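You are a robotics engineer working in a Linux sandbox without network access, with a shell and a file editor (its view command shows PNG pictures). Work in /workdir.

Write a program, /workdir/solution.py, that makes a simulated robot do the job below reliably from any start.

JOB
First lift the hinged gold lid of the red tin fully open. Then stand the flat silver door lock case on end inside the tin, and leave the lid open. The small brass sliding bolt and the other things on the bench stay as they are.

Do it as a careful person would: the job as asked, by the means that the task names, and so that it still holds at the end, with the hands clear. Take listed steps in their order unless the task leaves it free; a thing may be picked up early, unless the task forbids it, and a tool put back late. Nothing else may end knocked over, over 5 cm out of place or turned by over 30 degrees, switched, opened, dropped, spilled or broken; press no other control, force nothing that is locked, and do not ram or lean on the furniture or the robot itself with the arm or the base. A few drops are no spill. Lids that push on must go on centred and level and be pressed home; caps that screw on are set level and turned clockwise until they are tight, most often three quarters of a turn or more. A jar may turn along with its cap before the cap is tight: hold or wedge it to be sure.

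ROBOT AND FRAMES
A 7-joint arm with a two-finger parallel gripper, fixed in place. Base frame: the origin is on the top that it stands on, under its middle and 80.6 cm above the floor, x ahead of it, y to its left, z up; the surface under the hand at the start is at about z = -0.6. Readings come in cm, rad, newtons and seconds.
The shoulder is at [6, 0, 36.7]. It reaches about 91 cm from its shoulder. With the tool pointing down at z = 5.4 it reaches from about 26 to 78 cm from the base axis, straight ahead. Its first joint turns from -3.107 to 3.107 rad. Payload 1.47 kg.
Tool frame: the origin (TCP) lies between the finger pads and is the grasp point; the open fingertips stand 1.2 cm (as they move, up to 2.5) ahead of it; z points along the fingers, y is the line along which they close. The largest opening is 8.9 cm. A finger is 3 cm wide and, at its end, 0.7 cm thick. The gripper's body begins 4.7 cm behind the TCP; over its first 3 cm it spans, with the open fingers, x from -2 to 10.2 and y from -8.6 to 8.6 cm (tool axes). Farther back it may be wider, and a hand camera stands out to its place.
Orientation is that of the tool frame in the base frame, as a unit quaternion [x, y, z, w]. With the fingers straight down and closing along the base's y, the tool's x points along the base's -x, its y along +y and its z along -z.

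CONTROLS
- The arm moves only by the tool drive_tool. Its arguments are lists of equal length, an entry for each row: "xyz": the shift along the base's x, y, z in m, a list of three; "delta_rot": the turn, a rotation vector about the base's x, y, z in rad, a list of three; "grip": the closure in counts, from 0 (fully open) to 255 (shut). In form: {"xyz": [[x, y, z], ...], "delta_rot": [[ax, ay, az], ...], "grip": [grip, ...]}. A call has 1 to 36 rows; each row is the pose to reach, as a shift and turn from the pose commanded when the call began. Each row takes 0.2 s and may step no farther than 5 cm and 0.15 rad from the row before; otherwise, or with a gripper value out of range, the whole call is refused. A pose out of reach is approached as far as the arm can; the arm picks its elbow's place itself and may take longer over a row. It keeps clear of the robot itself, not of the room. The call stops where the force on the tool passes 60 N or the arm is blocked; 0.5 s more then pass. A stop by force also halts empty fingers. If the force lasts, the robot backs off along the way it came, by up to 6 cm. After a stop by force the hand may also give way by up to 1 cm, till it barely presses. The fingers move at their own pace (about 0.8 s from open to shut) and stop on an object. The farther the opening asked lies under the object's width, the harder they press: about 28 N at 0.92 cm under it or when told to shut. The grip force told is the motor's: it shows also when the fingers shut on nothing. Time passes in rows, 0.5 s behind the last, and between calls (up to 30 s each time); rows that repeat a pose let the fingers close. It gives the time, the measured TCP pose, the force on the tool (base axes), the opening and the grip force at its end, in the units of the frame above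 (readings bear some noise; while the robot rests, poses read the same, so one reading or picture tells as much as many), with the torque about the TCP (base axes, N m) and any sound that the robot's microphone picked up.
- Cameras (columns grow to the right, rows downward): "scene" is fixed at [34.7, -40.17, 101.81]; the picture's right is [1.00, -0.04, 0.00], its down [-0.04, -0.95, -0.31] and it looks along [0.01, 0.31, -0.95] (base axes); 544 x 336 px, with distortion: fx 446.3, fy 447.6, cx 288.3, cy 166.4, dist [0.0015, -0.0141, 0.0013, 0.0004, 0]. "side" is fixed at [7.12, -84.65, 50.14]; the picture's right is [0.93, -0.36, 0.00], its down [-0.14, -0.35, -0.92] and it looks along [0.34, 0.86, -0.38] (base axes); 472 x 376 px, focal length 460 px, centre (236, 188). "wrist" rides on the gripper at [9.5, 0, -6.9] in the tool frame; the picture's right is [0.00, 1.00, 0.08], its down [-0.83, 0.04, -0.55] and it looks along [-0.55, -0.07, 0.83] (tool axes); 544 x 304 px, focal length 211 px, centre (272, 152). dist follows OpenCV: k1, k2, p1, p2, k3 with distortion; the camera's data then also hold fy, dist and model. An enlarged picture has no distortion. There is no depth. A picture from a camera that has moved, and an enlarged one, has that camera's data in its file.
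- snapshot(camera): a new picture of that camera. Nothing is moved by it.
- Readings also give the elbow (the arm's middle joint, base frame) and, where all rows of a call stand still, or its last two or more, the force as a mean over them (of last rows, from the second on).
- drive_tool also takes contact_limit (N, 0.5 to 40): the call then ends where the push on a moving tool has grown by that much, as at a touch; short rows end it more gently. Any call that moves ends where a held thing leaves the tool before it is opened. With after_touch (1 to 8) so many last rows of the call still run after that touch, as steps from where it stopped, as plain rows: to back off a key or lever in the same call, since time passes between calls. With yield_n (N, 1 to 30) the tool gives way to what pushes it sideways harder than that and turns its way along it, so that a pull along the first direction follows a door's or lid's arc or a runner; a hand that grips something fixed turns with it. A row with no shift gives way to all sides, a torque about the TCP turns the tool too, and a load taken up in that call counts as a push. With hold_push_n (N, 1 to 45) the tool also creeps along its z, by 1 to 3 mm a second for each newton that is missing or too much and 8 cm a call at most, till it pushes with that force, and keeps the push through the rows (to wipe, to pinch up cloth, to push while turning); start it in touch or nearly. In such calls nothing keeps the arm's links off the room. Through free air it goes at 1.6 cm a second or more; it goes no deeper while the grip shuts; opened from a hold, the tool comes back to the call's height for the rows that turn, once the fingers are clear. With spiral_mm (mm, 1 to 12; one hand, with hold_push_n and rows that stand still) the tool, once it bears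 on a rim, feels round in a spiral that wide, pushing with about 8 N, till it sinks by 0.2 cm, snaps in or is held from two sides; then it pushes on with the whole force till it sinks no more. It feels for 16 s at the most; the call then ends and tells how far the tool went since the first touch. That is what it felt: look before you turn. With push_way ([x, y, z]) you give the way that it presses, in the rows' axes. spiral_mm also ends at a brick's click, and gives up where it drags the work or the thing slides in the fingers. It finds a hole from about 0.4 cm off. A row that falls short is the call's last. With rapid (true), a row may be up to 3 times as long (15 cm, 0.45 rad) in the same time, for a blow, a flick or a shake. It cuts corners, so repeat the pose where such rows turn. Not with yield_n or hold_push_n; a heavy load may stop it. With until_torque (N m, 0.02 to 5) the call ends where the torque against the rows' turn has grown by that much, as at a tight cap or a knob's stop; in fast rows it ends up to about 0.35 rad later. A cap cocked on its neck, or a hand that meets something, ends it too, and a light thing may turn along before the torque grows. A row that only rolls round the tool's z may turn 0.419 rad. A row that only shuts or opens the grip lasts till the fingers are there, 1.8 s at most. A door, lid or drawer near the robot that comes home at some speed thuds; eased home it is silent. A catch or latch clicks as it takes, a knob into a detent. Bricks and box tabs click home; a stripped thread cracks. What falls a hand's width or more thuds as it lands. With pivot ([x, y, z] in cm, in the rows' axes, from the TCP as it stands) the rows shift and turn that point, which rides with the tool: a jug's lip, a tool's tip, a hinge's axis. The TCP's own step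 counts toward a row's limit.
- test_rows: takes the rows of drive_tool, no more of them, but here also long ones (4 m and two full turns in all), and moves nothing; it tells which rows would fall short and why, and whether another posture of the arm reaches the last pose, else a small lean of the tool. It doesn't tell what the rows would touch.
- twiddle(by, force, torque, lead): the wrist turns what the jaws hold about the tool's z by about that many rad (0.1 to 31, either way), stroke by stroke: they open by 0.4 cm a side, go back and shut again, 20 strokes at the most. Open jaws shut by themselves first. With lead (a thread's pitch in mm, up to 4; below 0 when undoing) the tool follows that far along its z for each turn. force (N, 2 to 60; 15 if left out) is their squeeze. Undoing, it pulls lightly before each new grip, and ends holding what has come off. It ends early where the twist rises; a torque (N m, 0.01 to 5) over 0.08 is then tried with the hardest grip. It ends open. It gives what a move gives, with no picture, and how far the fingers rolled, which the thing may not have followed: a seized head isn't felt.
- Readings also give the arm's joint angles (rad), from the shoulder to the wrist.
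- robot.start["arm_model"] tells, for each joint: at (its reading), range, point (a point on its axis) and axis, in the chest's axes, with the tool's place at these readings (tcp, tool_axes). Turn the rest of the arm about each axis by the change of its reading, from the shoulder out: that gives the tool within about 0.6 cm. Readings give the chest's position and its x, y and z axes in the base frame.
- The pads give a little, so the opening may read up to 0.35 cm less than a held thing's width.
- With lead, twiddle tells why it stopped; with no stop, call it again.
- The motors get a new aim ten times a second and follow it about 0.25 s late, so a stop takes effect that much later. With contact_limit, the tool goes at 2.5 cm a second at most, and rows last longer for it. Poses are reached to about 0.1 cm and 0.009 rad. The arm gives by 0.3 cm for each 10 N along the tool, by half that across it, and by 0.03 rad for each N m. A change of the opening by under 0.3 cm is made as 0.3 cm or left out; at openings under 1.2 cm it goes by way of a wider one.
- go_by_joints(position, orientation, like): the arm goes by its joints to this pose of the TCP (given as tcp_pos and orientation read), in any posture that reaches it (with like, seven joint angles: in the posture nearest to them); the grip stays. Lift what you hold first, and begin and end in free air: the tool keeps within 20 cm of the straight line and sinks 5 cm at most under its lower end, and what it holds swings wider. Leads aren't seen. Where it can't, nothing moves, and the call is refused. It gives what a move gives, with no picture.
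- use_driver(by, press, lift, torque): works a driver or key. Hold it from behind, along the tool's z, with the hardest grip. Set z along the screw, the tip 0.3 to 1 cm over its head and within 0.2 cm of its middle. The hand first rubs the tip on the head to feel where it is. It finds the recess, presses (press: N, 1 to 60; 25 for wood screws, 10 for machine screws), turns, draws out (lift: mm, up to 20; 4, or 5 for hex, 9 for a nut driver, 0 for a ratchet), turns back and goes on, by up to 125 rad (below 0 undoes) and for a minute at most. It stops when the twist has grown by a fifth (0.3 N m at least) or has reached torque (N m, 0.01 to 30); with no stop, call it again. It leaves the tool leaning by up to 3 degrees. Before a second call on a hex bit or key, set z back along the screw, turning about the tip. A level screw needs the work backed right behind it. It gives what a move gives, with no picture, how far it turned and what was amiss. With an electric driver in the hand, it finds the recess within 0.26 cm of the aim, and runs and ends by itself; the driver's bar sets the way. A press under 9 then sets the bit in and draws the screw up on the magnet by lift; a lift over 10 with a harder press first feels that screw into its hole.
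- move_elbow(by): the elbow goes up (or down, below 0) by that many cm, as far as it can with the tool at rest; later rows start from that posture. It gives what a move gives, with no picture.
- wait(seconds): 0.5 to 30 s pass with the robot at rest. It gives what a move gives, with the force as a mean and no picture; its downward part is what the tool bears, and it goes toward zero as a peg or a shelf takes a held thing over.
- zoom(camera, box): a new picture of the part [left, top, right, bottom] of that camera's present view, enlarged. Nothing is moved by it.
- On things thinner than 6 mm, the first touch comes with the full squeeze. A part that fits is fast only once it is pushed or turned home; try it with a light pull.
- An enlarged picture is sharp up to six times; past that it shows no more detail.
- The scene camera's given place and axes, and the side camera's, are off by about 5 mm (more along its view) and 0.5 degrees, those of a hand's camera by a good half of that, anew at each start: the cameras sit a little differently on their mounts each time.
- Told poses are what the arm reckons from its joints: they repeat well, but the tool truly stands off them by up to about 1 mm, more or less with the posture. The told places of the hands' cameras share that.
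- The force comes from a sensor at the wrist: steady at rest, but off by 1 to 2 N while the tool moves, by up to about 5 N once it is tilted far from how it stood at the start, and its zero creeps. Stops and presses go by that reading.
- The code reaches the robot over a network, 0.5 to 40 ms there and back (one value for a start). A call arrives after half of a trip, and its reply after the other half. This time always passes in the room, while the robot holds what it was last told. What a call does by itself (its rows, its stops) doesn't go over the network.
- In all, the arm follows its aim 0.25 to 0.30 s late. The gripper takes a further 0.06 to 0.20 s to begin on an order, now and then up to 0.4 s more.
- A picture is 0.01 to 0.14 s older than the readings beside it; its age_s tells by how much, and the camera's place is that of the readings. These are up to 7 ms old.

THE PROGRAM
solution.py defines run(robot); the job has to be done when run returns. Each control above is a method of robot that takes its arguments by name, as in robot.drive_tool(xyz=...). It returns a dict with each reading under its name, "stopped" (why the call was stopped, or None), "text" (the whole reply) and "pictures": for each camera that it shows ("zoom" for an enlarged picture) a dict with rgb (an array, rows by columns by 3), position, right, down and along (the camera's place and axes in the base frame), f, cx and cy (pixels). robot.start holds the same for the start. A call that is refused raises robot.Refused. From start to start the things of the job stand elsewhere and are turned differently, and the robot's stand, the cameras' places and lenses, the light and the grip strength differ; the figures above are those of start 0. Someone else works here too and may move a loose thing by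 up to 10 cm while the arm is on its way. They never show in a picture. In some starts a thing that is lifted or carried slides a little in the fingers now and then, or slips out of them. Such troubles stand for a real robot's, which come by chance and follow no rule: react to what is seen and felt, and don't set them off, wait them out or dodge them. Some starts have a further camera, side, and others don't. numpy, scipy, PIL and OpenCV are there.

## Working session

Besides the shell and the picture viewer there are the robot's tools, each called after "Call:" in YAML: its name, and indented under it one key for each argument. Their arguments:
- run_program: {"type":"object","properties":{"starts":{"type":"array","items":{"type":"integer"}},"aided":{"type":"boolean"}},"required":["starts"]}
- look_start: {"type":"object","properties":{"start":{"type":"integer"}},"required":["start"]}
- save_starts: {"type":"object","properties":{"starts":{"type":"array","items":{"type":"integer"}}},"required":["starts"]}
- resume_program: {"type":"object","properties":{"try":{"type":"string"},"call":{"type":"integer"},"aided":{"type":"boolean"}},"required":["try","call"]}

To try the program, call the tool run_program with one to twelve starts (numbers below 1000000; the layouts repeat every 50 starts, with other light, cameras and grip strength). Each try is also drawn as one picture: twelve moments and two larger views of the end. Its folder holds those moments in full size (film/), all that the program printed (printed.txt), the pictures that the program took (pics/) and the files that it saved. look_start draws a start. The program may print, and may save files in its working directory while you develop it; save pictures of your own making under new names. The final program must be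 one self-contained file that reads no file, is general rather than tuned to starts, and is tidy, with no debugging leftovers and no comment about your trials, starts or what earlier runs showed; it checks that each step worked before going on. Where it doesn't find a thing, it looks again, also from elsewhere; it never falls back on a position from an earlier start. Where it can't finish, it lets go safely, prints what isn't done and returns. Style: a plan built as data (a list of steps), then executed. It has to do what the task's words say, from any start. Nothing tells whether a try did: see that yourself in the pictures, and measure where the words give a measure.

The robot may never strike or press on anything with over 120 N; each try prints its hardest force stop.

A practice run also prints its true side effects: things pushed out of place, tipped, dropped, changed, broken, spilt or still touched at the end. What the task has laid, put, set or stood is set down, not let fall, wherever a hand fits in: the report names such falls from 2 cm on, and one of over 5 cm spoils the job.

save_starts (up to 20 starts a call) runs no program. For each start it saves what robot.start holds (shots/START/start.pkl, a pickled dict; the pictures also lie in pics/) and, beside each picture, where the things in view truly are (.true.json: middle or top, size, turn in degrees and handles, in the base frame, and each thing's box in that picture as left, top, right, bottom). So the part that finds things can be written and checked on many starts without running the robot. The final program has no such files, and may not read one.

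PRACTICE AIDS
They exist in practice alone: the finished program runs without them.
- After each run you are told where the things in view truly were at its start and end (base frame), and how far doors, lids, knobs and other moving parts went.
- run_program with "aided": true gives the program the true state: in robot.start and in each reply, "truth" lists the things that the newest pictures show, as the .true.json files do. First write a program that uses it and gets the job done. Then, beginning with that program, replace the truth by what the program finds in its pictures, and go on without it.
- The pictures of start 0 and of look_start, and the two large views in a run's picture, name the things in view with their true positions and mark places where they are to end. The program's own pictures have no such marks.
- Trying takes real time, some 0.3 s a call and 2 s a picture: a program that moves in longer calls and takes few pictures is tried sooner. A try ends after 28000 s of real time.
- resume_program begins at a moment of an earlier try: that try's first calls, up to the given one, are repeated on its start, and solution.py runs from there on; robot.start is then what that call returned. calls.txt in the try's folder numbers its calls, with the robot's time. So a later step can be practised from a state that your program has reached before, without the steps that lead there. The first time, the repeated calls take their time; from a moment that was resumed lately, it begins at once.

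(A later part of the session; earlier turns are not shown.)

```bash
cd /workdir && cat src/a_geometry.py src/b_arm.py
```

```text
"""Open the hinged lid of the red tin, then stand the lock case on end inside it.

Lengths are in cm and angles in rad. A pose is a 4 x 4 matrix in the base frame.
The things are found by fitting edge models to pictures of the wrist camera, and
every grasp is chosen among many by reach and by clearance.
"""
from collections import Counter, deque, namedtuple
from contextlib import suppress
from functools import partial
from itertools import islice, product, takewhile

import cv2
import numpy as np
from scipy import ndimage
from scipy.optimize import least_squares
from scipy.spatial.transform import Rotation

X, Y, Z = np.eye(3)
DEG = np.pi / 180
RANDOM = np.random.default_rng(0)


class Trouble(Exception):
    """A step did not have the result that it should have."""


# ---------------------------------------------------------------- geometry

def unit(v):
    v = np.asarray(v, float)
    return v / np.maximum(np.linalg.norm(v, axis=-1, keepdims=True), 1e-9)


def wrap(angle):
    return (angle + np.pi) % (2 * np.pi) - np.pi


def shift(*xyz):
    pose = np.eye(4)
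    pose[:3, 3] = xyz
    return pose


def turn(axis, angle=1.0):
    pose = np.eye(4)
    pose[:3, :3] = cv2.Rodrigues(np.asarray(axis, float) * angle)[0]
    return pose


def inverse(pose):
    return np.linalg.inv(pose)


def apply(pose, points):
    """Points of a pose's own frame, in the outer frame. Several poses may be stacked."""
    points = np.asarray(points, float)
    origin = pose[..., :3, 3]
    return points @ np.swapaxes(pose[..., :3, :3], -1, -2) + (origin if points.ndim == 1 else origin[..., None, :])


def difference(a, b):
    """The shift and the rotation vector that lead from pose a to pose b."""
    rotation = b[..., :3, :3] @ np.swapaxes(a[..., :3, :3], -1, -2)
    return b[..., :3, 3] - a[..., :3, 3], Rotation.from_matrix(rotation).as_rotvec()


def separation(a, b):
    return np.linalg.norm(b[:3, 3] - a[:3, 3])


def track_length(points):
    return np.linalg.norm(np.diff(points, axis=-2), axis=-1).sum(-1)


def between(poses, step, swing):
    """Poses along straight lines through the given ones, without the first."""
    path = []
    for a, b in zip(poses, poses[1:]):
        way, rotation = difference(a, b)
        count = int(max(np.linalg.norm(way) / step, np.linalg.norm(rotation) / swing)) + 1
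        for part in np.arange(1, count + 1) / count:
            pose = turn(rotation, part) @ a
            pose[:3, 3] = a[:3, 3] + part * way
            path.append(pose)
    return path


class Block:
    """A box between two corners, which are given in the frame of a pose."""

    def __init__(self, pose, low, high):
        low, high = np.asarray(low, float), np.asarray(high, float)
        self.pose = pose @ shift(*(low + high) / 2)
        self.half = np.abs(high - low) / 2

    def local(self, points):
        return (points - self.pose[:3, 3]) @ self.pose[:3, :3]

    def corners(self):
        return apply(self.pose, np.array(list(product((-1, 1), repeat=3))) * self.half)

    def distance(self, points):
        over = np.abs(self.local(points)) - self.half
        return np.linalg.norm(np.maximum(over, 0), axis=-1) + np.minimum(over.max(-1), 0)

    def hides(self, points, eye, grow=-0.04):
        """Which of the points this block hides from the eye."""
        start = self.local(points)
        way = self.local(eye) - start
        way[np.abs(way) < 1e-9] = 1e-9
        a, b = (-self.half - grow - start) / way, (self.half + grow - start) / way
        return np.maximum(np.minimum(a, b).max(-1), 0) < np.minimum(np.maximum(a, b).min(-1), 1)


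def level(height):
    """Everything below a height."""
    return Block(np.eye(4), (-200, -200, -100), (200, 200, height))


# ---------------------------------------------------------------- the arm

OPEN_GAP = 8.87
STAND = [Block(np.eye(4), (-13, -13.5, 0), (15, 22, 10)), Block(np.eye(4), (-14, 12, 0), (-5, 22, 150))]
COLUMN = Block(np.eye(4), (-1, -7, 0), (13, 7, 43))


def jaw_counts(gap):
    return int(round(255 * np.clip(1 - gap / OPEN_GAP, 0, 1)))


def jaw_link_angle(gap):
    return np.arccos((gap / 2 - 0.9) / 5.5)


def fingertip(gap):
    """How far the fingertips stand ahead of the TCP at this opening."""
    return 5.5 * np.sin(jaw_link_angle(gap)) - 3.0


def hand_balls(gap, camera):
    """The hand as balls (x, y, z, radius) in the tool frame."""
    tip, pad = fingertip(gap), gap / 2
    swing = jaw_link_angle(gap) - 0.43
    joint = np.array([pad + 1.1, tip - 4.6])
    knuckle = np.array([3.5 + 4.85 * np.cos(swing), -9.1 + 4.85 * np.sin(swing)])
    side = [(x, pad + 0.38, z, 0.4) for x in (-1.17, 1.17) for z in tip - np.linspace(0.33, 3.4, 7)]
    side += [(x, pad + 0.38, tip - 0.36, 0.4) for x in (-0.6, 0, 0.6)]
    side += [(x, pad + 0.9, z, 0.5) for x in (-0.4, 0.4) for z in tip - np.linspace(1.25, 3.7, 4)]
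    side += [(x, *joint, 0.75) for x in (-0.75, 0, 0.75)]
    side += [(0, *point, 0.8) for point in np.linspace(joint, knuckle, 5)[1:]]
    side += [(0, *(knuckle + part * ((3.5, -9.1) - knuckle)), 0.8) for part in (0.2, 0.4)]
    side += [(0, 3.0, -6.6, 2.5), (0, 1.0, -6.6, 2.5), (0, 2.3, -9.5, 3.0), (0, 1.5, -12.5, 3.5),
             (0, 0.6, -15, 4.0), (0, 3.8, -17.5, 1.4), (-4.6, 0.6, -8.8, 1.5), (-4.6, 0.6, -10.9, 1.5)]
    side = np.array(side)
    housing = apply(camera, (0, 0, -1.2))
    middle = [(0, 0, z, 4.3) for z in (-18, -21, -24)]
    middle += [(*housing, 2.1), (6.3, 0, -9.7, 1.2), (4.3, 0, -11, 1.2)]
    return np.vstack([side, side * (1, -1, 1, 1), middle])


def swing_balls(load):
    """Wherever a held lock may get to if it swings in the fingers, as balls in the tool frame."""
    angles, reaches = np.arange(-60, 61, 15) * DEG, np.multiply((4.5, 8, 11.5), load.scale)
    return np.array([(reach * np.sin(angle) - 0.8, side * load.width, reach * np.cos(angle) + 1.4, 1.0)
                     for angle, reach, side in product(angles, reaches, (-0.5, 0.5))])


def clearance(centres, radii, blocks):
    """The least distance between balls and blocks, for each set of balls."""
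    return np.min([(block.distance(centres) - radii).min(-1) for block in blocks], axis=0)


def hand_clearance(poses, balls, blocks):
    return clearance(apply(np.asarray(poses), balls[:, :3]), balls[:, 3], blocks)


class Chain:
    """The arm's kinematics. Every method takes many postures at once."""

    def __init__(self, start):
        model = start["arm_model"]
        chest, axes = np.array(start["chest position"]), np.array(start["chest axes"])
        self.zero = np.array(model["at"])
        self.low, self.high = np.array(model["range"]).T
        self.high[5] = min(self.high[5], 2.4)  # beyond this the hand folds onto the forearm
        self.points = chest + np.array(model["point"]) @ axes
        self.axes = unit(np.array(model["axis"]) @ axes)
        self.tool = shift(*(chest + np.array(model["tcp"]) @ axes))
        self.tool[:3, :3] = Rotation.from_matrix((np.array(model["tool_axes"]) @ axes).T).as_matrix()

    def bearing(self, point):
        way = np.asarray(point)[..., :2] - self.points[0, :2]
        return np.arctan2(way[..., 1], way[..., 0])

    def forward(self, joints):
        """The tool's pose, and a point and the axis of each joint."""
        rotation, origin = np.tile(np.eye(3), (len(joints), 1, 1)), np.zeros((len(joints), 3))
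        points, axes = [], []
        for point, axis, angle in zip(self.points, self.axes, (joints - self.zero).T[..., None, None]):
            points.append(rotation @ point + origin)
            axes.append(rotation @ axis)
            skew = np.cross(np.eye(3), axis)
            rotation = rotation @ (np.eye(3) + np.sin(angle) * skew + (1 - np.cos(angle)) * skew @ skew)
            origin = points[-1] - rotation @ point
        motion = np.tile(np.eye(4), (len(joints), 1, 1))
        motion[:, :3, :3], motion[:, :3, 3] = rotation, origin
        return motion @ self.tool, np.stack(points, 1), np.stack(axes, 1)

    def linearised(self, joints):
        """The tool's pose and its Jacobian, in which 30 cm count like one rad."""
        pose, points, axes = self.forward(joints)
        moves = np.cross(axes, pose[:, None, :3, 3] - points) / 30
        return pose, np.concatenate([moves, axes], -1).transpose(0, 2, 1)

    def solve(self, goals, joints, rounds, stiff_elbow=False):
        """Postures near the given ones for the goals, and which of them are usable."""
        freedom = np.array([1, 1, 0.15 if stiff_elbow else 1, 1, 1, 1, 1])
        for _ in range(rounds):
            pose, jacobian = self.linearised(joints)
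            way, rotation = difference(pose, goals)
            error = np.hstack([way / 30, rotation])
            back = (jacobian * freedom ** 2).transpose(0, 2, 1)
            step = (back @ np.linalg.solve(jacobian @ back + 0.002 * np.eye(6), error[..., None]))[..., 0]
            joints = joints + step / np.maximum(np.abs(step).max(1, keepdims=True) / 0.4, 1)
        return joints, np.linalg.norm(error, axis=1) < 0.004

    def slack(self, joints):
        return np.minimum(joints - self.low, self.high - joints).min(-1)

    def is_comfortable(self, joints, margin):
        """Whether the joints are off their ends by the margin, with the elbow up and not folded tight."""
        swivel, fold = np.abs(joints[..., 2]), joints[..., 3]
        return (self.slack(joints) > margin) & (swivel < 1.5 - 3 * margin) & (fold < 2.85 - 1.5 * margin)

    def strain(self, joints):
        """A cost that grows near the joints' ends and near singular postures."""
        agility = np.linalg.svd(self.linearised(joints)[1], compute_uv=False)[:, -1]
        return (0.15 / np.maximum(self.slack(joints), 0.01)) ** 2 + (0.15 / np.maximum(agility, 0.01)) ** 2

    def postures(self, goals):
        """All kinds of posture with the elbow up that reach the goals: (goal's index, joints)."""
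        goals = np.asarray(goals)
        kinds = np.array([(0, 0.3, swivel, 1.4, twist, bend, 0) for swivel in (0, -0.7, 0.7)
                          for twist, bend in ((0, 1.2), (1.6, 1.2), (-1.6, 1.2), (3.1, 1.0), (0, -0.8))])
        index = np.repeat(np.arange(len(goals)), len(kinds))
        seeds = np.tile(kinds, (len(goals), 1))
        seeds[:, 0] = self.bearing(apply(goals, (0, 0, -20)))[index]
        reached = self.forward(seeds)[0]
        across = np.einsum("nij,ni->nj", reached[:, :3, :3], goals[index, :3, 0])
        seeds[:, 6] = np.arctan2(across[:, 1], across[:, 0])
        joints, good = self.solve(goals[index], seeds, 25, stiff_elbow=True)
        joints = wrap(joints)
        good &= self.is_comfortable(joints, 0.1)
        keys = np.column_stack([index, np.round(joints / 0.3)])[good]
        first = np.unique(keys, axis=0, return_index=True)[1]
        return index[good][first], joints[good][first]

    def follow(self, joints, paths):
        """Follow one path of poses from each posture: the postures, and the worst strain so far."""
        postures, strains = [], []
        for goals in np.swapaxes(paths, 0, 1):
            joints, good = self.solve(goals, joints, 5)
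            postures.append(joints)
            strains.append(np.where(good & (self.slack(joints) > 0.05), self.strain(joints), np.inf))
        return np.stack(postures, 1), np.maximum.accumulate(np.stack(strains, 1), 1)

    def link_balls(self, joints):
        """The elbow, forearm and wrist as balls: their centres and radii."""
        _, points, axes = self.forward(joints)
        wrist, forearm, hinge = points[:, 5], axes[:, 4], axes[:, 5]
        centres = [points[:, 3], wrist + 4.5 * hinge, wrist - 4.5 * hinge]
        centres += [wrist - back * forearm for back in (7, 14, 21, 28)]
        return np.stack(centres, 1), np.array([7.5, 5.2, 5.2, 7, 5.5, 5.5, 6])


class Arm:
    """Moves the robot and keeps its latest readings. Its load is the held lock, posed in the tool frame."""

    def __init__(self, robot):
        self.robot = robot
        self.chain = Chain(robot.start)
        self.asked_gap = OPEN_GAP
        self.load = None
        self.read(robot.start)
        self.camera = inverse(self.pose) @ camera_pose(robot.start["pictures"]["wrist"])

    def read(self, reply):
        self.pose = shift(*reply["tcp_pos"])
        self.pose[:3, :3] = Rotation.from_quat(reply["orientation"]).as_matrix()
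        self.joints = np.array(reply["joint angles"])
        self.gap = reply["finger_gap"]
        self.torque = np.array(reply["ft_torque"])
        return reply["stopped"]

    def wait(self, seconds=0.5):
        self.read(self.robot.wait(seconds=seconds))

    def rows(self, poses):
        ways, rotations = difference(self.pose, np.array(poses))
        return dict(xyz=(ways / 100).tolist(), delta_rot=rotations.tolist(),
                    grip=[jaw_counts(self.asked_gap)] * len(poses))

    def glide(self, poses, step=2.0, swing=0.08, **options):
        """Move along straight lines through the poses. Tells whether it ended early."""
        path = between([self.pose, *poses], step, swing)
        for first in range(0, len(path), 36):
            part = path[first:first + 36]
            if self.read(self.robot.drive_tool(**self.rows(part), **options)) or separation(self.pose, part[-1]) > 2:
                return True
        return False

    def feel(self, goal, step=0.3, limit=4):
        """Creep towards the goal till a touch stops the hand twice at one place. Gives the distance left."""
        left = np.inf
        for _ in range(5):
            stopped = self.glide([goal], step, 0.03, contact_limit=limit)
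            before, left = left, separation(self.pose, goal)
            if not stopped or before - left < 0.2:
                break
        return left

    def probe(self):
        """Press lightly on what the hand touches. Gives the torque that this causes."""
        before = self.torque
        self.glide([shift(0, 0, -0.2) @ self.pose] * 2)
        return self.torque - before

    def can_glide(self, poses):
        return "row" not in str(self.robot.test_rows(**self.rows(poses)).get("would fall short"))

    def jaws(self, gap):
        self.asked_gap = gap
        self.read(self.robot.drive_tool(**self.rows([self.pose] * 2)))

    def balls(self, gap=None):
        """The hand as balls in the tool frame: as it is now, with its load, or else empty at this opening."""
        balls = hand_balls(self.gap if gap is None else gap, self.camera)
        return np.vstack([balls, swing_balls(self.load)]) if self.load and gap is None else balls

    def rooms(self, joints, blocks, balls):
        """The clearance of the balls and the links from each block and from the robot itself, in each posture."""
        hand = apply(self.chain.forward(joints)[0], balls[:, :3])
        centres, radii = self.chain.link_balls(joints)
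        centres, radii = np.concatenate([centres, hand], 1), np.append(radii, balls[:, 3])
        rooms = [clearance(centres, radii, [block]) for block in blocks + STAND]
        return np.array([*rooms, clearance(centres[:, 1:], radii[1:], [COLUMN])])

    def room(self, joints, blocks, balls):
        return self.rooms(joints.reshape(-1, 7), blocks, balls).min(0).reshape(joints.shape[:-1])

    def detours(self, goal):
        """Random ways of four legs to the goal posture, the best first.

        A load keeps near the straight line, and so over the bench, under fingers that point downwards.
        """
        direct = np.linspace(self.joints, goal, 5)
        line = self.chain.forward(direct)[0]
        line[:, :3, 3] = np.linspace(line[0, :3, 3], line[-1, :3, 3], 5)
        to_line = self.chain.solve(line, direct, 8, stiff_elbow=True)[0] - direct
        bows = np.sin(np.pi * np.outer(np.linspace(0, 1, 5), (1, 2, 3))) * (1, 0.5, 0.3)
        sizes = np.linspace(0, (0.35, 0.6, 0.15, 0.6, 0.5, 0.6, 0.4), 4000)[:, None]
        ways = direct + RANDOM.random((len(sizes), 1, 1)) ** 0.5 * to_line
        ways += bows @ RANDOM.normal(0, sizes, (len(sizes), 3, 7))
        poses = self.chain.forward(ways.reshape(-1, 7))[0].reshape(-1, 5, 4, 4)
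        costs = track_length(ways) + track_length(poses[..., :3, 3]) / 20
        good = self.chain.is_comfortable(ways[:, 1:-1], 0.02).all(1)
        if self.load:
            across = unit(np.cross(line[-1, :3, 3] - line[0, :3, 3], Z))
            costs += np.abs((poses - line)[..., :3, 3] @ across).sum(1) / 10
            good &= poses[..., 2, 2].max(1) < max(*line[[0, -1], 2, 2], -0.7) + 0.2
        return ways[good][np.argsort(costs[good])]

    def route(self, goal, blocks, climb):
        """Postures that lead past the blocks to the goal. From tight ends the clearance climbs by so many cm a rad."""
        balls, parts = self.balls(), RANDOM.permutation(np.arange(1, 40) / 40)
        ends = self.rooms(np.array([self.joints, goal]), blocks, balls)
        ends -= np.clip(ends / 3, 0.15, 0.5)
        climb *= np.abs(goal - self.joints).max()
        for ways in np.array_split(self.detours(goal), (1, 20, 100, 400, 1200)):
            for part in takewhile(lambda _: len(ways), parts):
                leg, rest = int(4 * part), 4 * part % 1
                needed = np.minimum((ends + (climb * part, climb * (1 - part))).min(1, keepdims=True), 2.5)
                joints = (1 - rest) * ways[:, leg] + rest * ways[:, leg + 1]
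                ways = ways[np.all(self.rooms(joints, blocks, balls) > needed, 0)]
            if len(ways):
                return list(ways[0, 1:])
        return []

    def go_to(self, joints):
        pose = self.chain.forward(joints[None])[0][0]
        position, orientation = pose[:3, 3].tolist(), Rotation.from_matrix(pose[:3, :3]).as_quat().tolist()
        if self.read(self.robot.go_by_joints(position=position, orientation=orientation, like=joints.tolist())):
            raise Trouble("the arm was stopped on its way")

    def travel(self, goal, blocks):
        """Go by the joints to the goal posture, if there is a way."""
        for climb in (4, 2, 0):
            with suppress(self.robot.Refused):
                if route := self.route(goal, blocks, climb):
                    for joints in route:
                        self.go_to(joints)
                    return True
        return False

    def aim(self, target, sights, blocks, rolls=range(0, 360, 45)):
        """Point the wrist camera at the target, past the load. Sights are (azimuth, dip, distance), the best first."""
        goals, costs, asides = [], [], (-0.6, 0.6) if self.load else (0,)
        for (rank, (azimuth, dip, distance)), roll, aside in product(enumerate(sights), rolls, asides):
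            eye = shift(*target) @ turn(Z, azimuth) @ turn(Y, np.pi / 2 + dip) @ shift(0, 0, -distance)
            goals.append(eye @ turn(Z, (90 + roll) * DEG) @ turn(X, -0.15) @ turn(Y, aside) @ inverse(self.camera))
            costs.append(3.0 * rank)
        index, joints = self.chain.postures(goals)
        if len(index):
            cost = np.array(costs)[index] + self.chain.strain(joints) + np.abs(joints[:, 2])
            cost += 0.6 * np.linalg.norm(joints - self.joints, axis=1)
            cost[self.room(joints, blocks, self.balls(None if self.load else OPEN_GAP)) < 2] = np.inf
            for best in np.argsort(cost)[:6]:
                if np.isfinite(cost[best]) and self.travel(joints[best], blocks):
                    if not self.load and self.asked_gap < OPEN_GAP:
                        self.jaws(OPEN_GAP)
                    return True
        return False
```

```bash
cd /workdir && cat src/d_things.py src/f_plans.py
```

```text
# ---------------------------------------------------------------- the things

NO_SPOTS = np.zeros((0, 3)), np.zeros(0, int)


def pieces(*lines, length=0.6):
    """Lines through corners, cut into short pieces: an array of (start, end)."""
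    cuts = [np.linspace(a, b, int(np.linalg.norm(np.subtract(b, a)) / length) + 2)
            for line in lines for a, b in zip(line, line[1:])]
    return np.concatenate([np.stack([cut[:-1], cut[1:]], 1) for cut in cuts])


def box_lines(low, high):
    corners = list(product(*zip(low, high)))
    return [(corners[a], corners[a | bit]) for a in range(8) for bit in (1, 2, 4) if not a & bit]


def ring(x, y, z, radius, sides, start=0.0):
    angles = start + np.linspace(0, 2 * np.pi, sides + 1)
    return [(x + radius * np.cos(angle), y + radius * np.sin(angle), z) for angle in angles]


def all_round(points):
    return np.vstack([apply(turn(Z, side * np.pi / 2), points) for side in range(4)])


class Fingers:
    """The fingers, by whose edges the wrist camera's true place is found."""
    EDGES = pieces([(1.3, 0, -0.14), (-1.47, 0, -0.14), (-1.47, 0, -3.5)],
                   [(1.53, 0.2, -0.23), (1.53, 0.65, -0.23), (1.53, 0.7, -1.3)], length=0.2)

    def __init__(self, pose, gap):
        self.pose, self.gap = pose, gap

    def marks(self, eye):
        edges = self.EDGES + (0, self.gap / 2, fingertip(self.gap))
        return apply(self.pose, np.vstack([edges, edges * (1, -1, 1)])), *NO_SPOTS

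    def screens(self):
        return []

    def blocks(self):
        tip, pad = fingertip(self.gap), self.gap / 2
        parts = [[(-1.7, pad - 0.1, tip - 4), (1.7, pad + 1.1, tip + 0.15)],
                 [(-1.6, pad, -12), (1.8, pad + 5, tip - 3.5)]]
        return [Block(self.pose, *np.multiply(part, (1, side, 1))) for part in parts for side in (1, -1)]


class Tin:
    """State: x, y, bench height, the yaw of the front, scale, the lid's angle."""
    HALF, HEIGHT, WALL = 4.5, 11.5, 0.3
    BODY = np.array([(-HALF, -HALF, 0), (HALF, HALF, HEIGHT)])
    HINGE = np.array([-4.7, 0, 11.7])
    LID = np.array([(0.2, -4.5, 0), (9.2, 4.5, 0.6)])
    TAB = np.array([(9.2, -1.5, 0.15), (10.4, 1.5, 0.5)])
    FULLY_OPEN = 105 * DEG

    CORNERS = all_round([(4.45, -3.95, 0), (4.45, 3.95, 0), (4.3, 4.3, 0)])
    UPRIGHT = pieces([(0, 0, 0.3), (0, 0, HEIGHT - 0.3)])
    FOOT_AND_RIM = all_round(pieces(*[[(4.35, -3.8, z), (4.35, 3.8, z)] for z in (0, HEIGHT)]))
    LABEL = pieces([(4.45, -3.5, 5.7), (4.45, 3.5, 5.7), (4.45, 3.5, 8.05), (4.45, -3.5, 8.05), (4.45, -3.5, 5.7)])
    LID_EDGES = pieces(*box_lines(*LID), *box_lines(*TAB))
    BODY_SPOTS = all_round(list(product([HALF], (-3.3, -1.1, 1.1, 3.3), (0.8, 2.8, 5, 8.8, 10.6))))
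    LID_SPOTS = np.array(list(product((1, 3.5, 6, 8.4), (-3.7, -1.2, 1.2, 3.7), (0, 0.6))))

    def __init__(self, state):
        self.state = np.array(state, float)
        self.scale, self.angle = self.state[4:6]
        self.pose = shift(*self.state[:3]) @ turn(Z, self.state[3])

    def lid_pose(self, angle):
        return self.pose @ shift(*self.HINGE * self.scale) @ turn(Y, -angle)

    def body(self):
        return Block(self.pose, *self.BODY * self.scale)

    def walls(self):
        wall = np.array([(self.HALF - self.WALL, -self.HALF, 0), (self.HALF, self.HALF, self.HEIGHT)]) * self.scale
        return [Block(self.pose @ turn(Z, side * np.pi / 2), *wall) for side in range(4)]

    def lid(self):
        return [Block(self.lid_pose(self.angle), *part * self.scale) for part in (self.LID, self.TAB)]

    def blocks(self):
        return [self.body(), *self.lid()]

    def sweep(self):
        """The space that it may take up, however the lid stands."""
        return Block(self.pose, *np.array([(-7.8, -self.HALF, 0), (5.7, self.HALF, 22.1)]) * self.scale)

    def screens(self):
        cross = np.array([(-4.3, -3.85, -0.5), (4.3, 3.85, self.HEIGHT)]) * self.scale
        return [Block(self.pose @ turn(Z, yaw), *cross) for yaw in (0, np.pi / 2)] + self.lid()

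    def marks(self, eye):
        eye = apply(inverse(self.pose), eye) / self.scale
        sideways = unit((self.CORNERS - eye)[:, :2]) @ (-eye[1], eye[0])
        outline = [self.UPRIGHT + self.CORNERS[pick(sideways)] for pick in (np.argmin, np.argmax)]
        body_edges, lid_pose = np.vstack([self.FOOT_AND_RIM, self.LABEL, *outline]), self.lid_pose(self.angle)
        edges = apply(self.pose, body_edges * self.scale), apply(lid_pose, self.LID_EDGES * self.scale)
        spots = apply(self.pose, self.BODY_SPOTS * self.scale), apply(lid_pose, self.LID_SPOTS * self.scale)
        return np.vstack(edges), np.vstack(spots), np.repeat([RED, NOT_RED], [len(part) for part in spots])


class Lock:
    """Its x runs along it to the latch's end, its y to the faceplate, its z out of the keyhole."""
    BODY = np.array([(-5.45, -2.6, 0), (5.45, 2.37, 1.45)])
    PLATE = np.array([(-7.5, 2.37, 0), (7.5, 2.62, 2.2)])
    LATCH = np.array([(1.55, 2.62, 0.5), (3.65, 3.84, 1.3)])
    RESTS = [np.eye(4), shift(0, 0, 1.82) @ turn(X, 8.6 * DEG) @ turn(Y, np.pi)]

    KEYHOLE = pieces(ring(-1.72, -0.7, 0, 0.5, 6),
                     [(-2.1, -0.55, 0), (-3.3, -0.55, 0), (-3.3, -0.85, 0), (-2.1, -0.85, 0)])
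    HUB = pieces(ring(2.5, -0.7, 0, 0.56, 4, np.pi / 4), ring(2.5, -0.7, 0, 1.06, 16))
    CASE = pieces(*[(a, b) for a, b in box_lines(*BODY) if a[1] < 0],
                  *box_lines(*PLATE), *box_lines(*LATCH), length=0.8)
    EDGES = np.vstack([CASE, KEYHOLE, HUB, KEYHOLE + BODY[1] * Z, HUB + BODY[1] * Z])

    def __init__(self, pose, scale):
        self.pose, self.scale = pose, scale
        self.width = (self.PLATE[1, 1] - self.BODY[0, 1]) * scale

    def middle(self):
        return apply(self.pose, self.BODY.mean(0) * self.scale)

    def underside(self):
        """The frame of the face on which it lies, with z upwards."""
        if self.pose[2, 2] > 0:
            return self.pose
        return self.pose @ shift(0, 0, self.BODY[1, 2] * self.scale) @ turn(Y, np.pi)

    def near_end(self):
        """A spot on its upper face, at the end that lies towards the robot."""
        frame = self.underside()
        return apply(frame, self.scale * np.array([-4 * np.sign(frame[:3, 0] @ frame[:3, 3]), -0.8, self.BODY[1, 2]]))

    def outline(self):
        """Points along its edges, in its own frame."""
        lines = [np.linspace((low[0], y, z), (high[0], y, z), int(high[0] - low[0]) + 1)
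                 for low, high in (self.BODY, self.PLATE, self.LATCH)
                 for y in (low[1], high[1]) for z in (low[2], high[2])]
        return np.vstack(lines) * self.scale

    def screens(self):
        return [Block(self.pose, *part * self.scale) for part in (self.BODY, self.PLATE, self.LATCH)]

    def marks(self, eye):
        return apply(self.pose, self.EDGES * self.scale), *NO_SPOTS


class Carton:
    """The blue box, which may stand in the hand's way. State: x, y, bench height, yaw, length, width, height."""
    EDGES = pieces(*box_lines((-0.5, -0.5, 0), (0.5, 0.5, 1)), length=0.07)
    SPOTS = all_round([*product([0.5], (-0.45, -0.15, 0.15, 0.45), (0.1, 0.9)),
                       (0.45, 0.45, 1), (0.45, 0.35, 1), (0.35, 0.45, 1)])

    def __init__(self, state):
        self.pose, self.size = shift(*state[:3]) @ turn(Z, state[3]), np.array(state[4:])

    def screens(self):
        return [Block(self.pose, self.size * (-0.5, -0.5, 0), self.size * (0.5, 0.5, 1))]

    def marks(self, eye):
        return (apply(self.pose, self.EDGES * self.size), apply(self.pose, self.SPOTS * self.size),
                np.full(len(self.SPOTS), BLUE))


# ---------------------------------------------------------------- choosing grasps

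CLUTTER = 5.0           # how high small things on the bench may reach
TALL = 16.0             # how high things may reach that were not looked at
OVERSWING = 3 * DEG     # the lid is swung this far past its stop
CANTS = np.array([4, 6, 7.5, 9]) * DEG
PAD_HALF = 1.5
HOVER = 0.2             # how high over the bench the fingers shut
LOOSE, SNUG = 1.0, 0.5  # how much wider than the lock the jaws stand on their way, and just before they shut

# Each of these begins in a posture, from which the tool follows a path of poses.
Stroke = namedtuple("Stroke", "cost joints path width opening angle")
Pick = namedtuple("Pick", "cost joints path lift load")
Drag = namedtuple("Drag", "cost joints path opening press")
Setting = namedtuple("Setting", "cost joints path short retreat")


def with_postures(arm, drafts, paths, blocks, balls):
    """Each draft with each posture from which the arm can follow its path clear of the blocks, the best first."""
    if not drafts:
        return []
    paths = np.array(paths)
    index, joints = arm.chain.postures(paths[:, 0])
    if not len(index):
        return []
    postures, strain = arm.chain.follow(joints, paths[index])
    room = arm.room(postures, blocks, balls).min(1)
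    costs = np.array([draft.cost for draft in drafts])[index] + strain[:, -1] + 0.7 * np.abs(joints[:, 2])
    costs += np.where(room > 0.4, 1.5 / np.maximum(room, 0.4), np.inf)
    order = np.argsort(costs + 0.2 * np.linalg.norm(joints - arm.joints, axis=1))
    return [drafts[index[best]]._replace(cost=costs[best], joints=joints[best])
            for best in order if np.isfinite(costs[best])]


def pad_grip(facing, slant, point, gap):
    """The tool's pose with the pads' foremost corner at the point.

    The fingers point along the z of `facing`, turned by the slant about its y.
    Where an edge of the pads lies nearly square to that z, they slide along it, to cover the point well.
    """
    side, lean = (1 if slant >= 0 else -1), abs(slant)
    if lean < np.pi / 4:
        slide = -min(PAD_HALF, 0.12 / max(np.tan(lean), 1e-6))
    else:
        slide = min(1.2, 0.12 * abs(np.tan(lean)))
    return (shift(*point) @ facing @ shift(side * slide, 0, 0) @ turn(Y, slant)
            @ shift(side * PAD_HALF, 0, -fingertip(gap)))


def lid_grips(tin):
    """Ways to hold the lid, in its own frame: (tool pose, width held, opening, cost)."""
    (_, _, under), (edge, side, top) = Tin.LID * tin.scale
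    tab_low, tab_high = Tin.TAB * tin.scale
    tab_width, tab_thickness = (tab_high - tab_low)[1:]
    by_sides = turn(Y, -np.pi / 2)
    by_faces = by_sides @ turn(Z, np.pi / 2)
    grips = []
    for slant in np.arange(-90, 91, 15) * DEG:
        tab_root = (edge + 0.22 + 0.16 * abs(np.sin(slant)), 0, (tab_low[2] + tab_high[2]) / 2)
        cost = 0.5 + 0.5 * abs(np.sin(2 * slant))
        grips.append((pad_grip(by_sides, slant, tab_root, tab_width), tab_width, tab_width + 1.6, cost + 0.5))
        grips.append((pad_grip(by_faces, slant, tab_root, tab_thickness), tab_thickness, 1.9, cost + slant ** 4))
    for slant in np.arange(-120, 121, 30) * DEG:
        spot = (edge - 1.6, -np.sign(slant) * (side - 1.6), (under + top) / 2)
        pose = shift(*spot) @ turn(Z, -slant) @ by_faces @ shift(0, 0, -fingertip(top - under))
        grips.append((pose, top - under, 2.0, 0.0))
    return [(pose @ turn(Z, flip), *rest) for pose, *rest in grips for flip in (0, np.pi)]


def lid_strokes(arm, tin, others):
    """Strokes that swing the lid farther open, the best first. A path has two poses of approach, then the arc."""
    grips = lid_grips(tin)
    last = Tin.FULLY_OPEN + OVERSWING
    angles = np.linspace(tin.angle, last, max(int((last - tin.angle) / (6 * DEG)), 0) + 2)
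    lid_poses = np.array([tin.lid_pose(angle) for angle in angles])
    back = shift(0, 0, -4)
    paths, tight = [], []
    for pose, width, opening, _ in grips:
        arc = lid_poses @ pose
        paths.append([shift(0, 0, 7) @ arc[0] @ back, arc[0] @ back, *arc])
        swept = np.concatenate([between(paths[-1][:3], 1, 1), arc])
        room = np.min([hand_clearance(swept, arm.balls(gap), [tin.body()]) for gap in (width, opening)], axis=0)
        tight.append(np.minimum.accumulate(room)[-len(arc):])
    paths, tight = np.array(paths), np.array(tight)
    usable = np.flatnonzero(tight[:, 1] > 0.05)
    index, joints = arm.chain.postures(paths[usable, 0])
    index = usable[index]
    if not len(index):
        return
    postures, strain = arm.chain.follow(joints, paths[index])
    balls = arm.balls(4.5)
    room = np.minimum(arm.room(postures, others + [level(tin.state[2] + CLUTTER)], balls),
                      arm.room(postures, [tin.body()], balls[balls[:, 3] > 1]) + 1)
    room = np.minimum.accumulate(room, 1)
    cost = (strain + np.where(room > 1, 3 / np.maximum(room, 1), np.inf))[:, 2:]
    can_leave = arm.chain.solve((paths[index, 2:] @ back).reshape(-1, 4, 4), postures[:, 2:].reshape(-1, 7), 6)[1]
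    cost[~can_leave.reshape(cost.shape) | (tight[index] < 0.05)] = np.inf
    cost += (np.array([grip[3] for grip in grips])[index] + 0.7 * np.abs(joints[:, 2]))[:, None]
    cost += np.where(angles < last, 3 + 2.5 * np.abs(last - 35 * DEG - angles), 0)
    cost[:, (angles < tin.angle + 20 * DEG) & (angles < last)] = np.inf
    for best in np.argsort(cost.min(1)):
        end = np.argmin(cost[best])
        if np.isinf(cost[best, end]):
            return
        path, (_, width, opening, _) = paths[index[best]], grips[index[best]]
        yield Stroke(cost[best, end], joints[best], path[:end + 3], width, opening, angles[end])


def dipping(dip, gap):
    """The tool's pose that points along x and downwards, with the pads' lowest corners at the origin."""
    return turn(Y, np.pi / 2 + dip) @ turn(Z, np.pi) @ shift(PAD_HALF, 0, -fingertip(gap))


def lock_grip(lock, end, dip):
    """The tool's pose, in the frame of the lock's underside, that holds it across its width near one end.

    The fingers dip towards its middle. They sit so near the end that only their thin tips enter the tin.
    """
    corner = min(3.3 + 2.3 * np.sin(dip) - 0.8 * np.cos(dip), Lock.BODY[1, 0] * lock.scale - 0.4)
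    return turn(Z, np.pi if end > 0 else 0) @ shift(-corner, 0, HOVER) @ dipping(dip, lock.width)


def best_rise(options, balls, tin, neighbours):
    """Of some (cost, pose), the one that can best be left upwards, straight or slanting: (cost, path)."""
    heights = np.array([0, 2, 4, 7, 10, 13])
    slants = [(0, 0, 0), *ring(0, 0, 0, 0.4, 6)[1:]]
    rises = np.array([[shift(*np.multiply(slant, max(height - 2, 0)) + height * Z) for height in heights]
                      for slant in slants])
    paths = rises @ np.array([pose for _, pose in options])[:, None, None]
    costs = np.array([cost for cost, _ in options])[:, None] + np.linalg.norm(slants, axis=1)
    for blocks, wanted, least in ((tin.blocks(), 1.2, 0.2), (neighbours, 0.45, -0.3)):
        room = hand_clearance(paths, balls, blocks + STAND)
        costs += 4 * np.maximum(wanted + 0.08 * heights - room, 0).max(-1)
        costs[room.min(-1) < least] = np.inf
    return costs.min(), paths.reshape(-1, len(heights), 4, 4)[np.argmin(costs)]


def lock_picks(arm, lock, tin, neighbours):
    """Ways to pick up the lying lock from which it can be stood in the tin, the best first.

    Where a neighbour leaves no room for the knuckles, the hand comes down leaning away from it,
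    and then swings the lock's end aside on the bench while it straightens up.
    """
    opening, frame = lock.width + LOOSE, lock.underside()
    open_hand, shut_hand = (balls[balls[:, 3] > 0.45] for balls in (arm.balls(opening), arm.balls(lock.width + SNUG)))
    drafts = []
    for end, dip in product((-1, 1), np.array([45, 40, 50, 55, 60, 68]) * DEG):
        grip = lock_grip(lock, end, dip)
        if not len(arm.chain.postures([frame @ grip])[0]):
            continue
        spot = apply(grip, (-PAD_HALF, 0, fingertip(lock.width)))
        pivot, deeper = shift(-end * 2.8, 0, 0), shift(0, 0, fingertip(lock.width) - fingertip(opening))
        entries, seats = [], []
        for lean in np.arange(-14, 15, 2) * DEG:
            foot = shift(*spot) @ shift(0, np.sign(lean) * (opening / 2 + 0.5), 0)
            leaning = shift(0, -lean, 0) @ foot @ turn(X, -lean) @ inverse(foot)
            entries.append((8 * abs(lean), frame @ leaning @ grip @ deeper))
            seats.append((8 * abs(lean), frame @ pivot @ turn(Z, lean) @ inverse(pivot) @ grip))
        held = Lock(inverse(frame @ grip) @ lock.pose, lock.scale)
        corners = np.vstack([block.corners() for block in held.screens()])
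        laden = np.vstack([shut_hand, np.insert(corners, 3, -0.8, axis=1)])
        down_cost, down = best_rise(entries, open_hand, tin, neighbours)
        up_cost, up = best_rise(seats, laden, tin, neighbours)
        if np.isfinite(down_cost + up_cost) and (settings := lock_settings(arm, held, tin, neighbours)):
            cost = 2 * abs(dip - 45 * DEG) + down_cost + up_cost + settings[0].cost
            drafts.append(Pick(cost, None, down[::-1], up, held))
    blocks = [*neighbours, *tin.blocks(), level(tin.state[2] + CLUTTER)]
    paths = [[*draft.path, *draft.lift] for draft in drafts]
    return with_postures(arm, drafts, paths, blocks, open_hand[open_hand[:, 3] > 3.9])


def lock_holds(lock):
    """Ways to get a hold on the lying lock: (tool pose, opening on the way there, how deep to press, cost).

    A pinch of the faceplate's end is sure. Pressing on the lock needs less room, but the fingers may slide.
    """
    holds, upwards = [], 0 if lock.pose[2, 2] > 0 else np.pi
    attitudes = DEG * np.array(list(product((0, -20, 20, -35, 35, 180), (0, -14, 14, -28, 28), (32, 50, 70))))
    for end, (skew, lean, dip) in product((-1, 1), attitudes):
        spot = lock.pose @ shift(*lock.scale * (Lock.PLATE.mean(0) + 6.7 * end * X)) @ turn(Z, np.pi * (end > 0))
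        aslant = abs(lean) + 1.5 * abs(np.sin(skew))
        pose = spot @ turn(Z, skew) @ turn(X, upwards + lean) @ dipping(dip, 0)
        holds.append((pose, 1.5 + aslant, 0.0, 8 * aslant + 5 * abs(dip - 55 * DEG)))
    for heading, dip in product(np.arange(0, 360, 20) * DEG, np.array([40, 55, 70]) * DEG):
        holds.append((shift(*lock.near_end() - 0.5 * Z) @ turn(Z, heading) @ dipping(dip, 0), 0.0, 1.0, 14))
    return holds


def lock_drags(arm, lock, way, tin, neighbours):
    """Ways to draw the lock along the bench, the best first."""
    drafts = []
    moves = np.array([shift(*move) for move in (10 * Z, 4 * Z, 0 * Z, way, way + 5 * Z, way + 10 * Z)])
    for pose, opening, press, cost in lock_holds(lock):
        balls = arm.balls(opening)
        room = hand_clearance(between(moves @ pose, 1, 1), balls, neighbours + tin.blocks()).min()
        overlap = max(-hand_clearance(pose, balls, lock.screens()[:1]), 0)
        if room > 0.3:
            drafts.append(Drag(cost + 2 / room + 12 * overlap, None, moves @ pose, opening, press))
    blocks, balls = [*neighbours, *tin.blocks(), level(tin.state[2] + CLUTTER)], arm.balls(0)
    return with_postures(arm, drafts, [draft.path for draft in drafts], blocks, balls[balls[:, 3] > 3.9])


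def held_end(held):
    """Which end of a lock, posed in the tool frame, is in the fingers."""
    return -np.sign(held.pose[:3, 3] @ held.pose[:3, 0])


def hanging_tool(held, cant):
    """The tool's pose that holds the lock on end over the origin, its faceplate facing y and canted that way."""
    hanging = turn(X, -cant) @ turn(Y, -held_end(held) * np.pi / 2)
    tool = hanging @ inverse(held.pose)
    pads = apply(tool, (PAD_HALF, 0, fingertip(held.width)))
    return shift(-apply(hanging, Z)[0], -pads[1], -apply(hanging, held.outline())[:, 2].min()) @ tool


def way_to_wall(locks, tin):
    """For poses of the lock in the tin's frame: the way from its back edge to the wall behind it, at the rim."""
    back = unit(-locks[:, :3, 1] * (1, 1, 0))
    edge = apply(locks, np.array([(0, Lock.BODY[0, 1], z) for z in Lock.BODY[:, 2]]) * tin.scale)
    edge += locks[:, None, :3, 0] * (Tin.HEIGHT * tin.scale - edge[..., 2:]) / locks[:, None, 2:3, 0]
    heading = back[:, None, :2] + 1e-9
    distances = (np.sign(heading) * (Tin.HALF - Tin.WALL) * tin.scale - edge[..., :2]) / heading
    return back * distances.min((1, 2))[:, None]


def lock_settings(arm, held, tin, others):
    """Ways to stand the held lock in the tin, the best first.

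    The lock stands on the tip of its faceplate and needs a wall behind its back. So it goes in canted, its heel
    ending at that wall, and on their retreat the opened fingers rise over the rim and ease it upright against the wall.
    Square to the walls, its latch keeps it from sliding far over.
    Where the fingers would jam in the tin's mouth, the path ends a little short of the floor.
    """
    nudges = np.array(list(product(np.linspace(-2, 2, 9), (-0.45, -0.3, -0.15, 0, 0.15), (0, 0.35, 0.7, 1.3))))
    floor, rim = shift(0, 0, Tin.WALL * tin.scale), Tin.HEIGHT * tin.scale
    tools = np.concatenate([np.array([floor @ shift(*nudge) for nudge in nudges]) @ hanging_tool(held, cant)
                            for cant in CANTS])
    cants, nudges = np.repeat(CANTS, len(nudges)), np.tile(nudges, (len(CANTS), 1))
    hand, opened, outline = arm.balls(held.width + SNUG), arm.balls(held.width + LOOSE), held.outline()
    balls = np.vstack([hand, np.column_stack([apply(held.pose, outline), 0.45 * np.sign(outline[:, 1])])])
    walls, lid = tin.walls(), tin.lid()
    heights = (22.5 * tin.scale, 18 * tin.scale, 14 * tin.scale, 10, 7, 4, 1, 0)
    drafts = []
    for side, skew in product(range(0, 360, 90), (0, -8, 8, -16, 16, -32, 32)):
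        facing = turn(Z, (side + skew) * DEG)
        ways = way_to_wall(facing @ tools @ held.pose, tin)
        leans = np.linalg.norm(ways, axis=1) / rim - cants
        poses = tin.pose @ facing @ tools
        room = np.minimum(hand_clearance(poses, balls, walls), hand_clearance(poses, balls, lid[:1]) - 0.2)
        cost = np.where(room > 0.1, 6 * np.maximum(0.5 - room, 0), np.inf)
        cost += np.abs(nudges) @ (0.3, 0, 5) + 25 * np.abs(leans)
        best = np.argmin(cost)
        seat, front = poses[best], (tin.pose @ facing)[:3, 1]
        path = np.array([shift(*0.07 * min(height, heights[2]) * front + height * Z) for height in heights]) @ seat
        if np.isinf(cost[best]) or hand_clearance(path, balls, lid).min() < 0.25:
            continue
        rise = max(-hand_clearance(facing @ tools[best], hand[hand[:, 3] < 0.45], [level(rim)]), 0)
        over_rim = shift(*rise * (Z + 0.5 * seat[:3, 2] * (1, 1, 0))) @ seat
        way = tin.pose[:3, :3] @ ways[best]
        retreats = np.array([[np.eye(4), *(shift(*part * way + height * Z) for height in heights[:1:-1])]
                             for part in (1, 0.7, 0.4, 0)]) @ over_rim
        shortened = np.argmax(np.append(hand_clearance(retreats[:-1], opened, lid).min(1) > 0.25, True))
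        total = cost[best] + shortened + (skew / 10.5) ** 4
        drafts.append(Setting(total, None, path, nudges[best, 2], retreats[shortened]))
    blocks = [*others, *tin.blocks(), level(tin.state[2] + CLUTTER - 1)]
    paths = [[*draft.path, *draft.retreat[:4]] for draft in drafts]
    return with_postures(arm, drafts, paths, blocks, balls[balls[:, 3] > 1])
```

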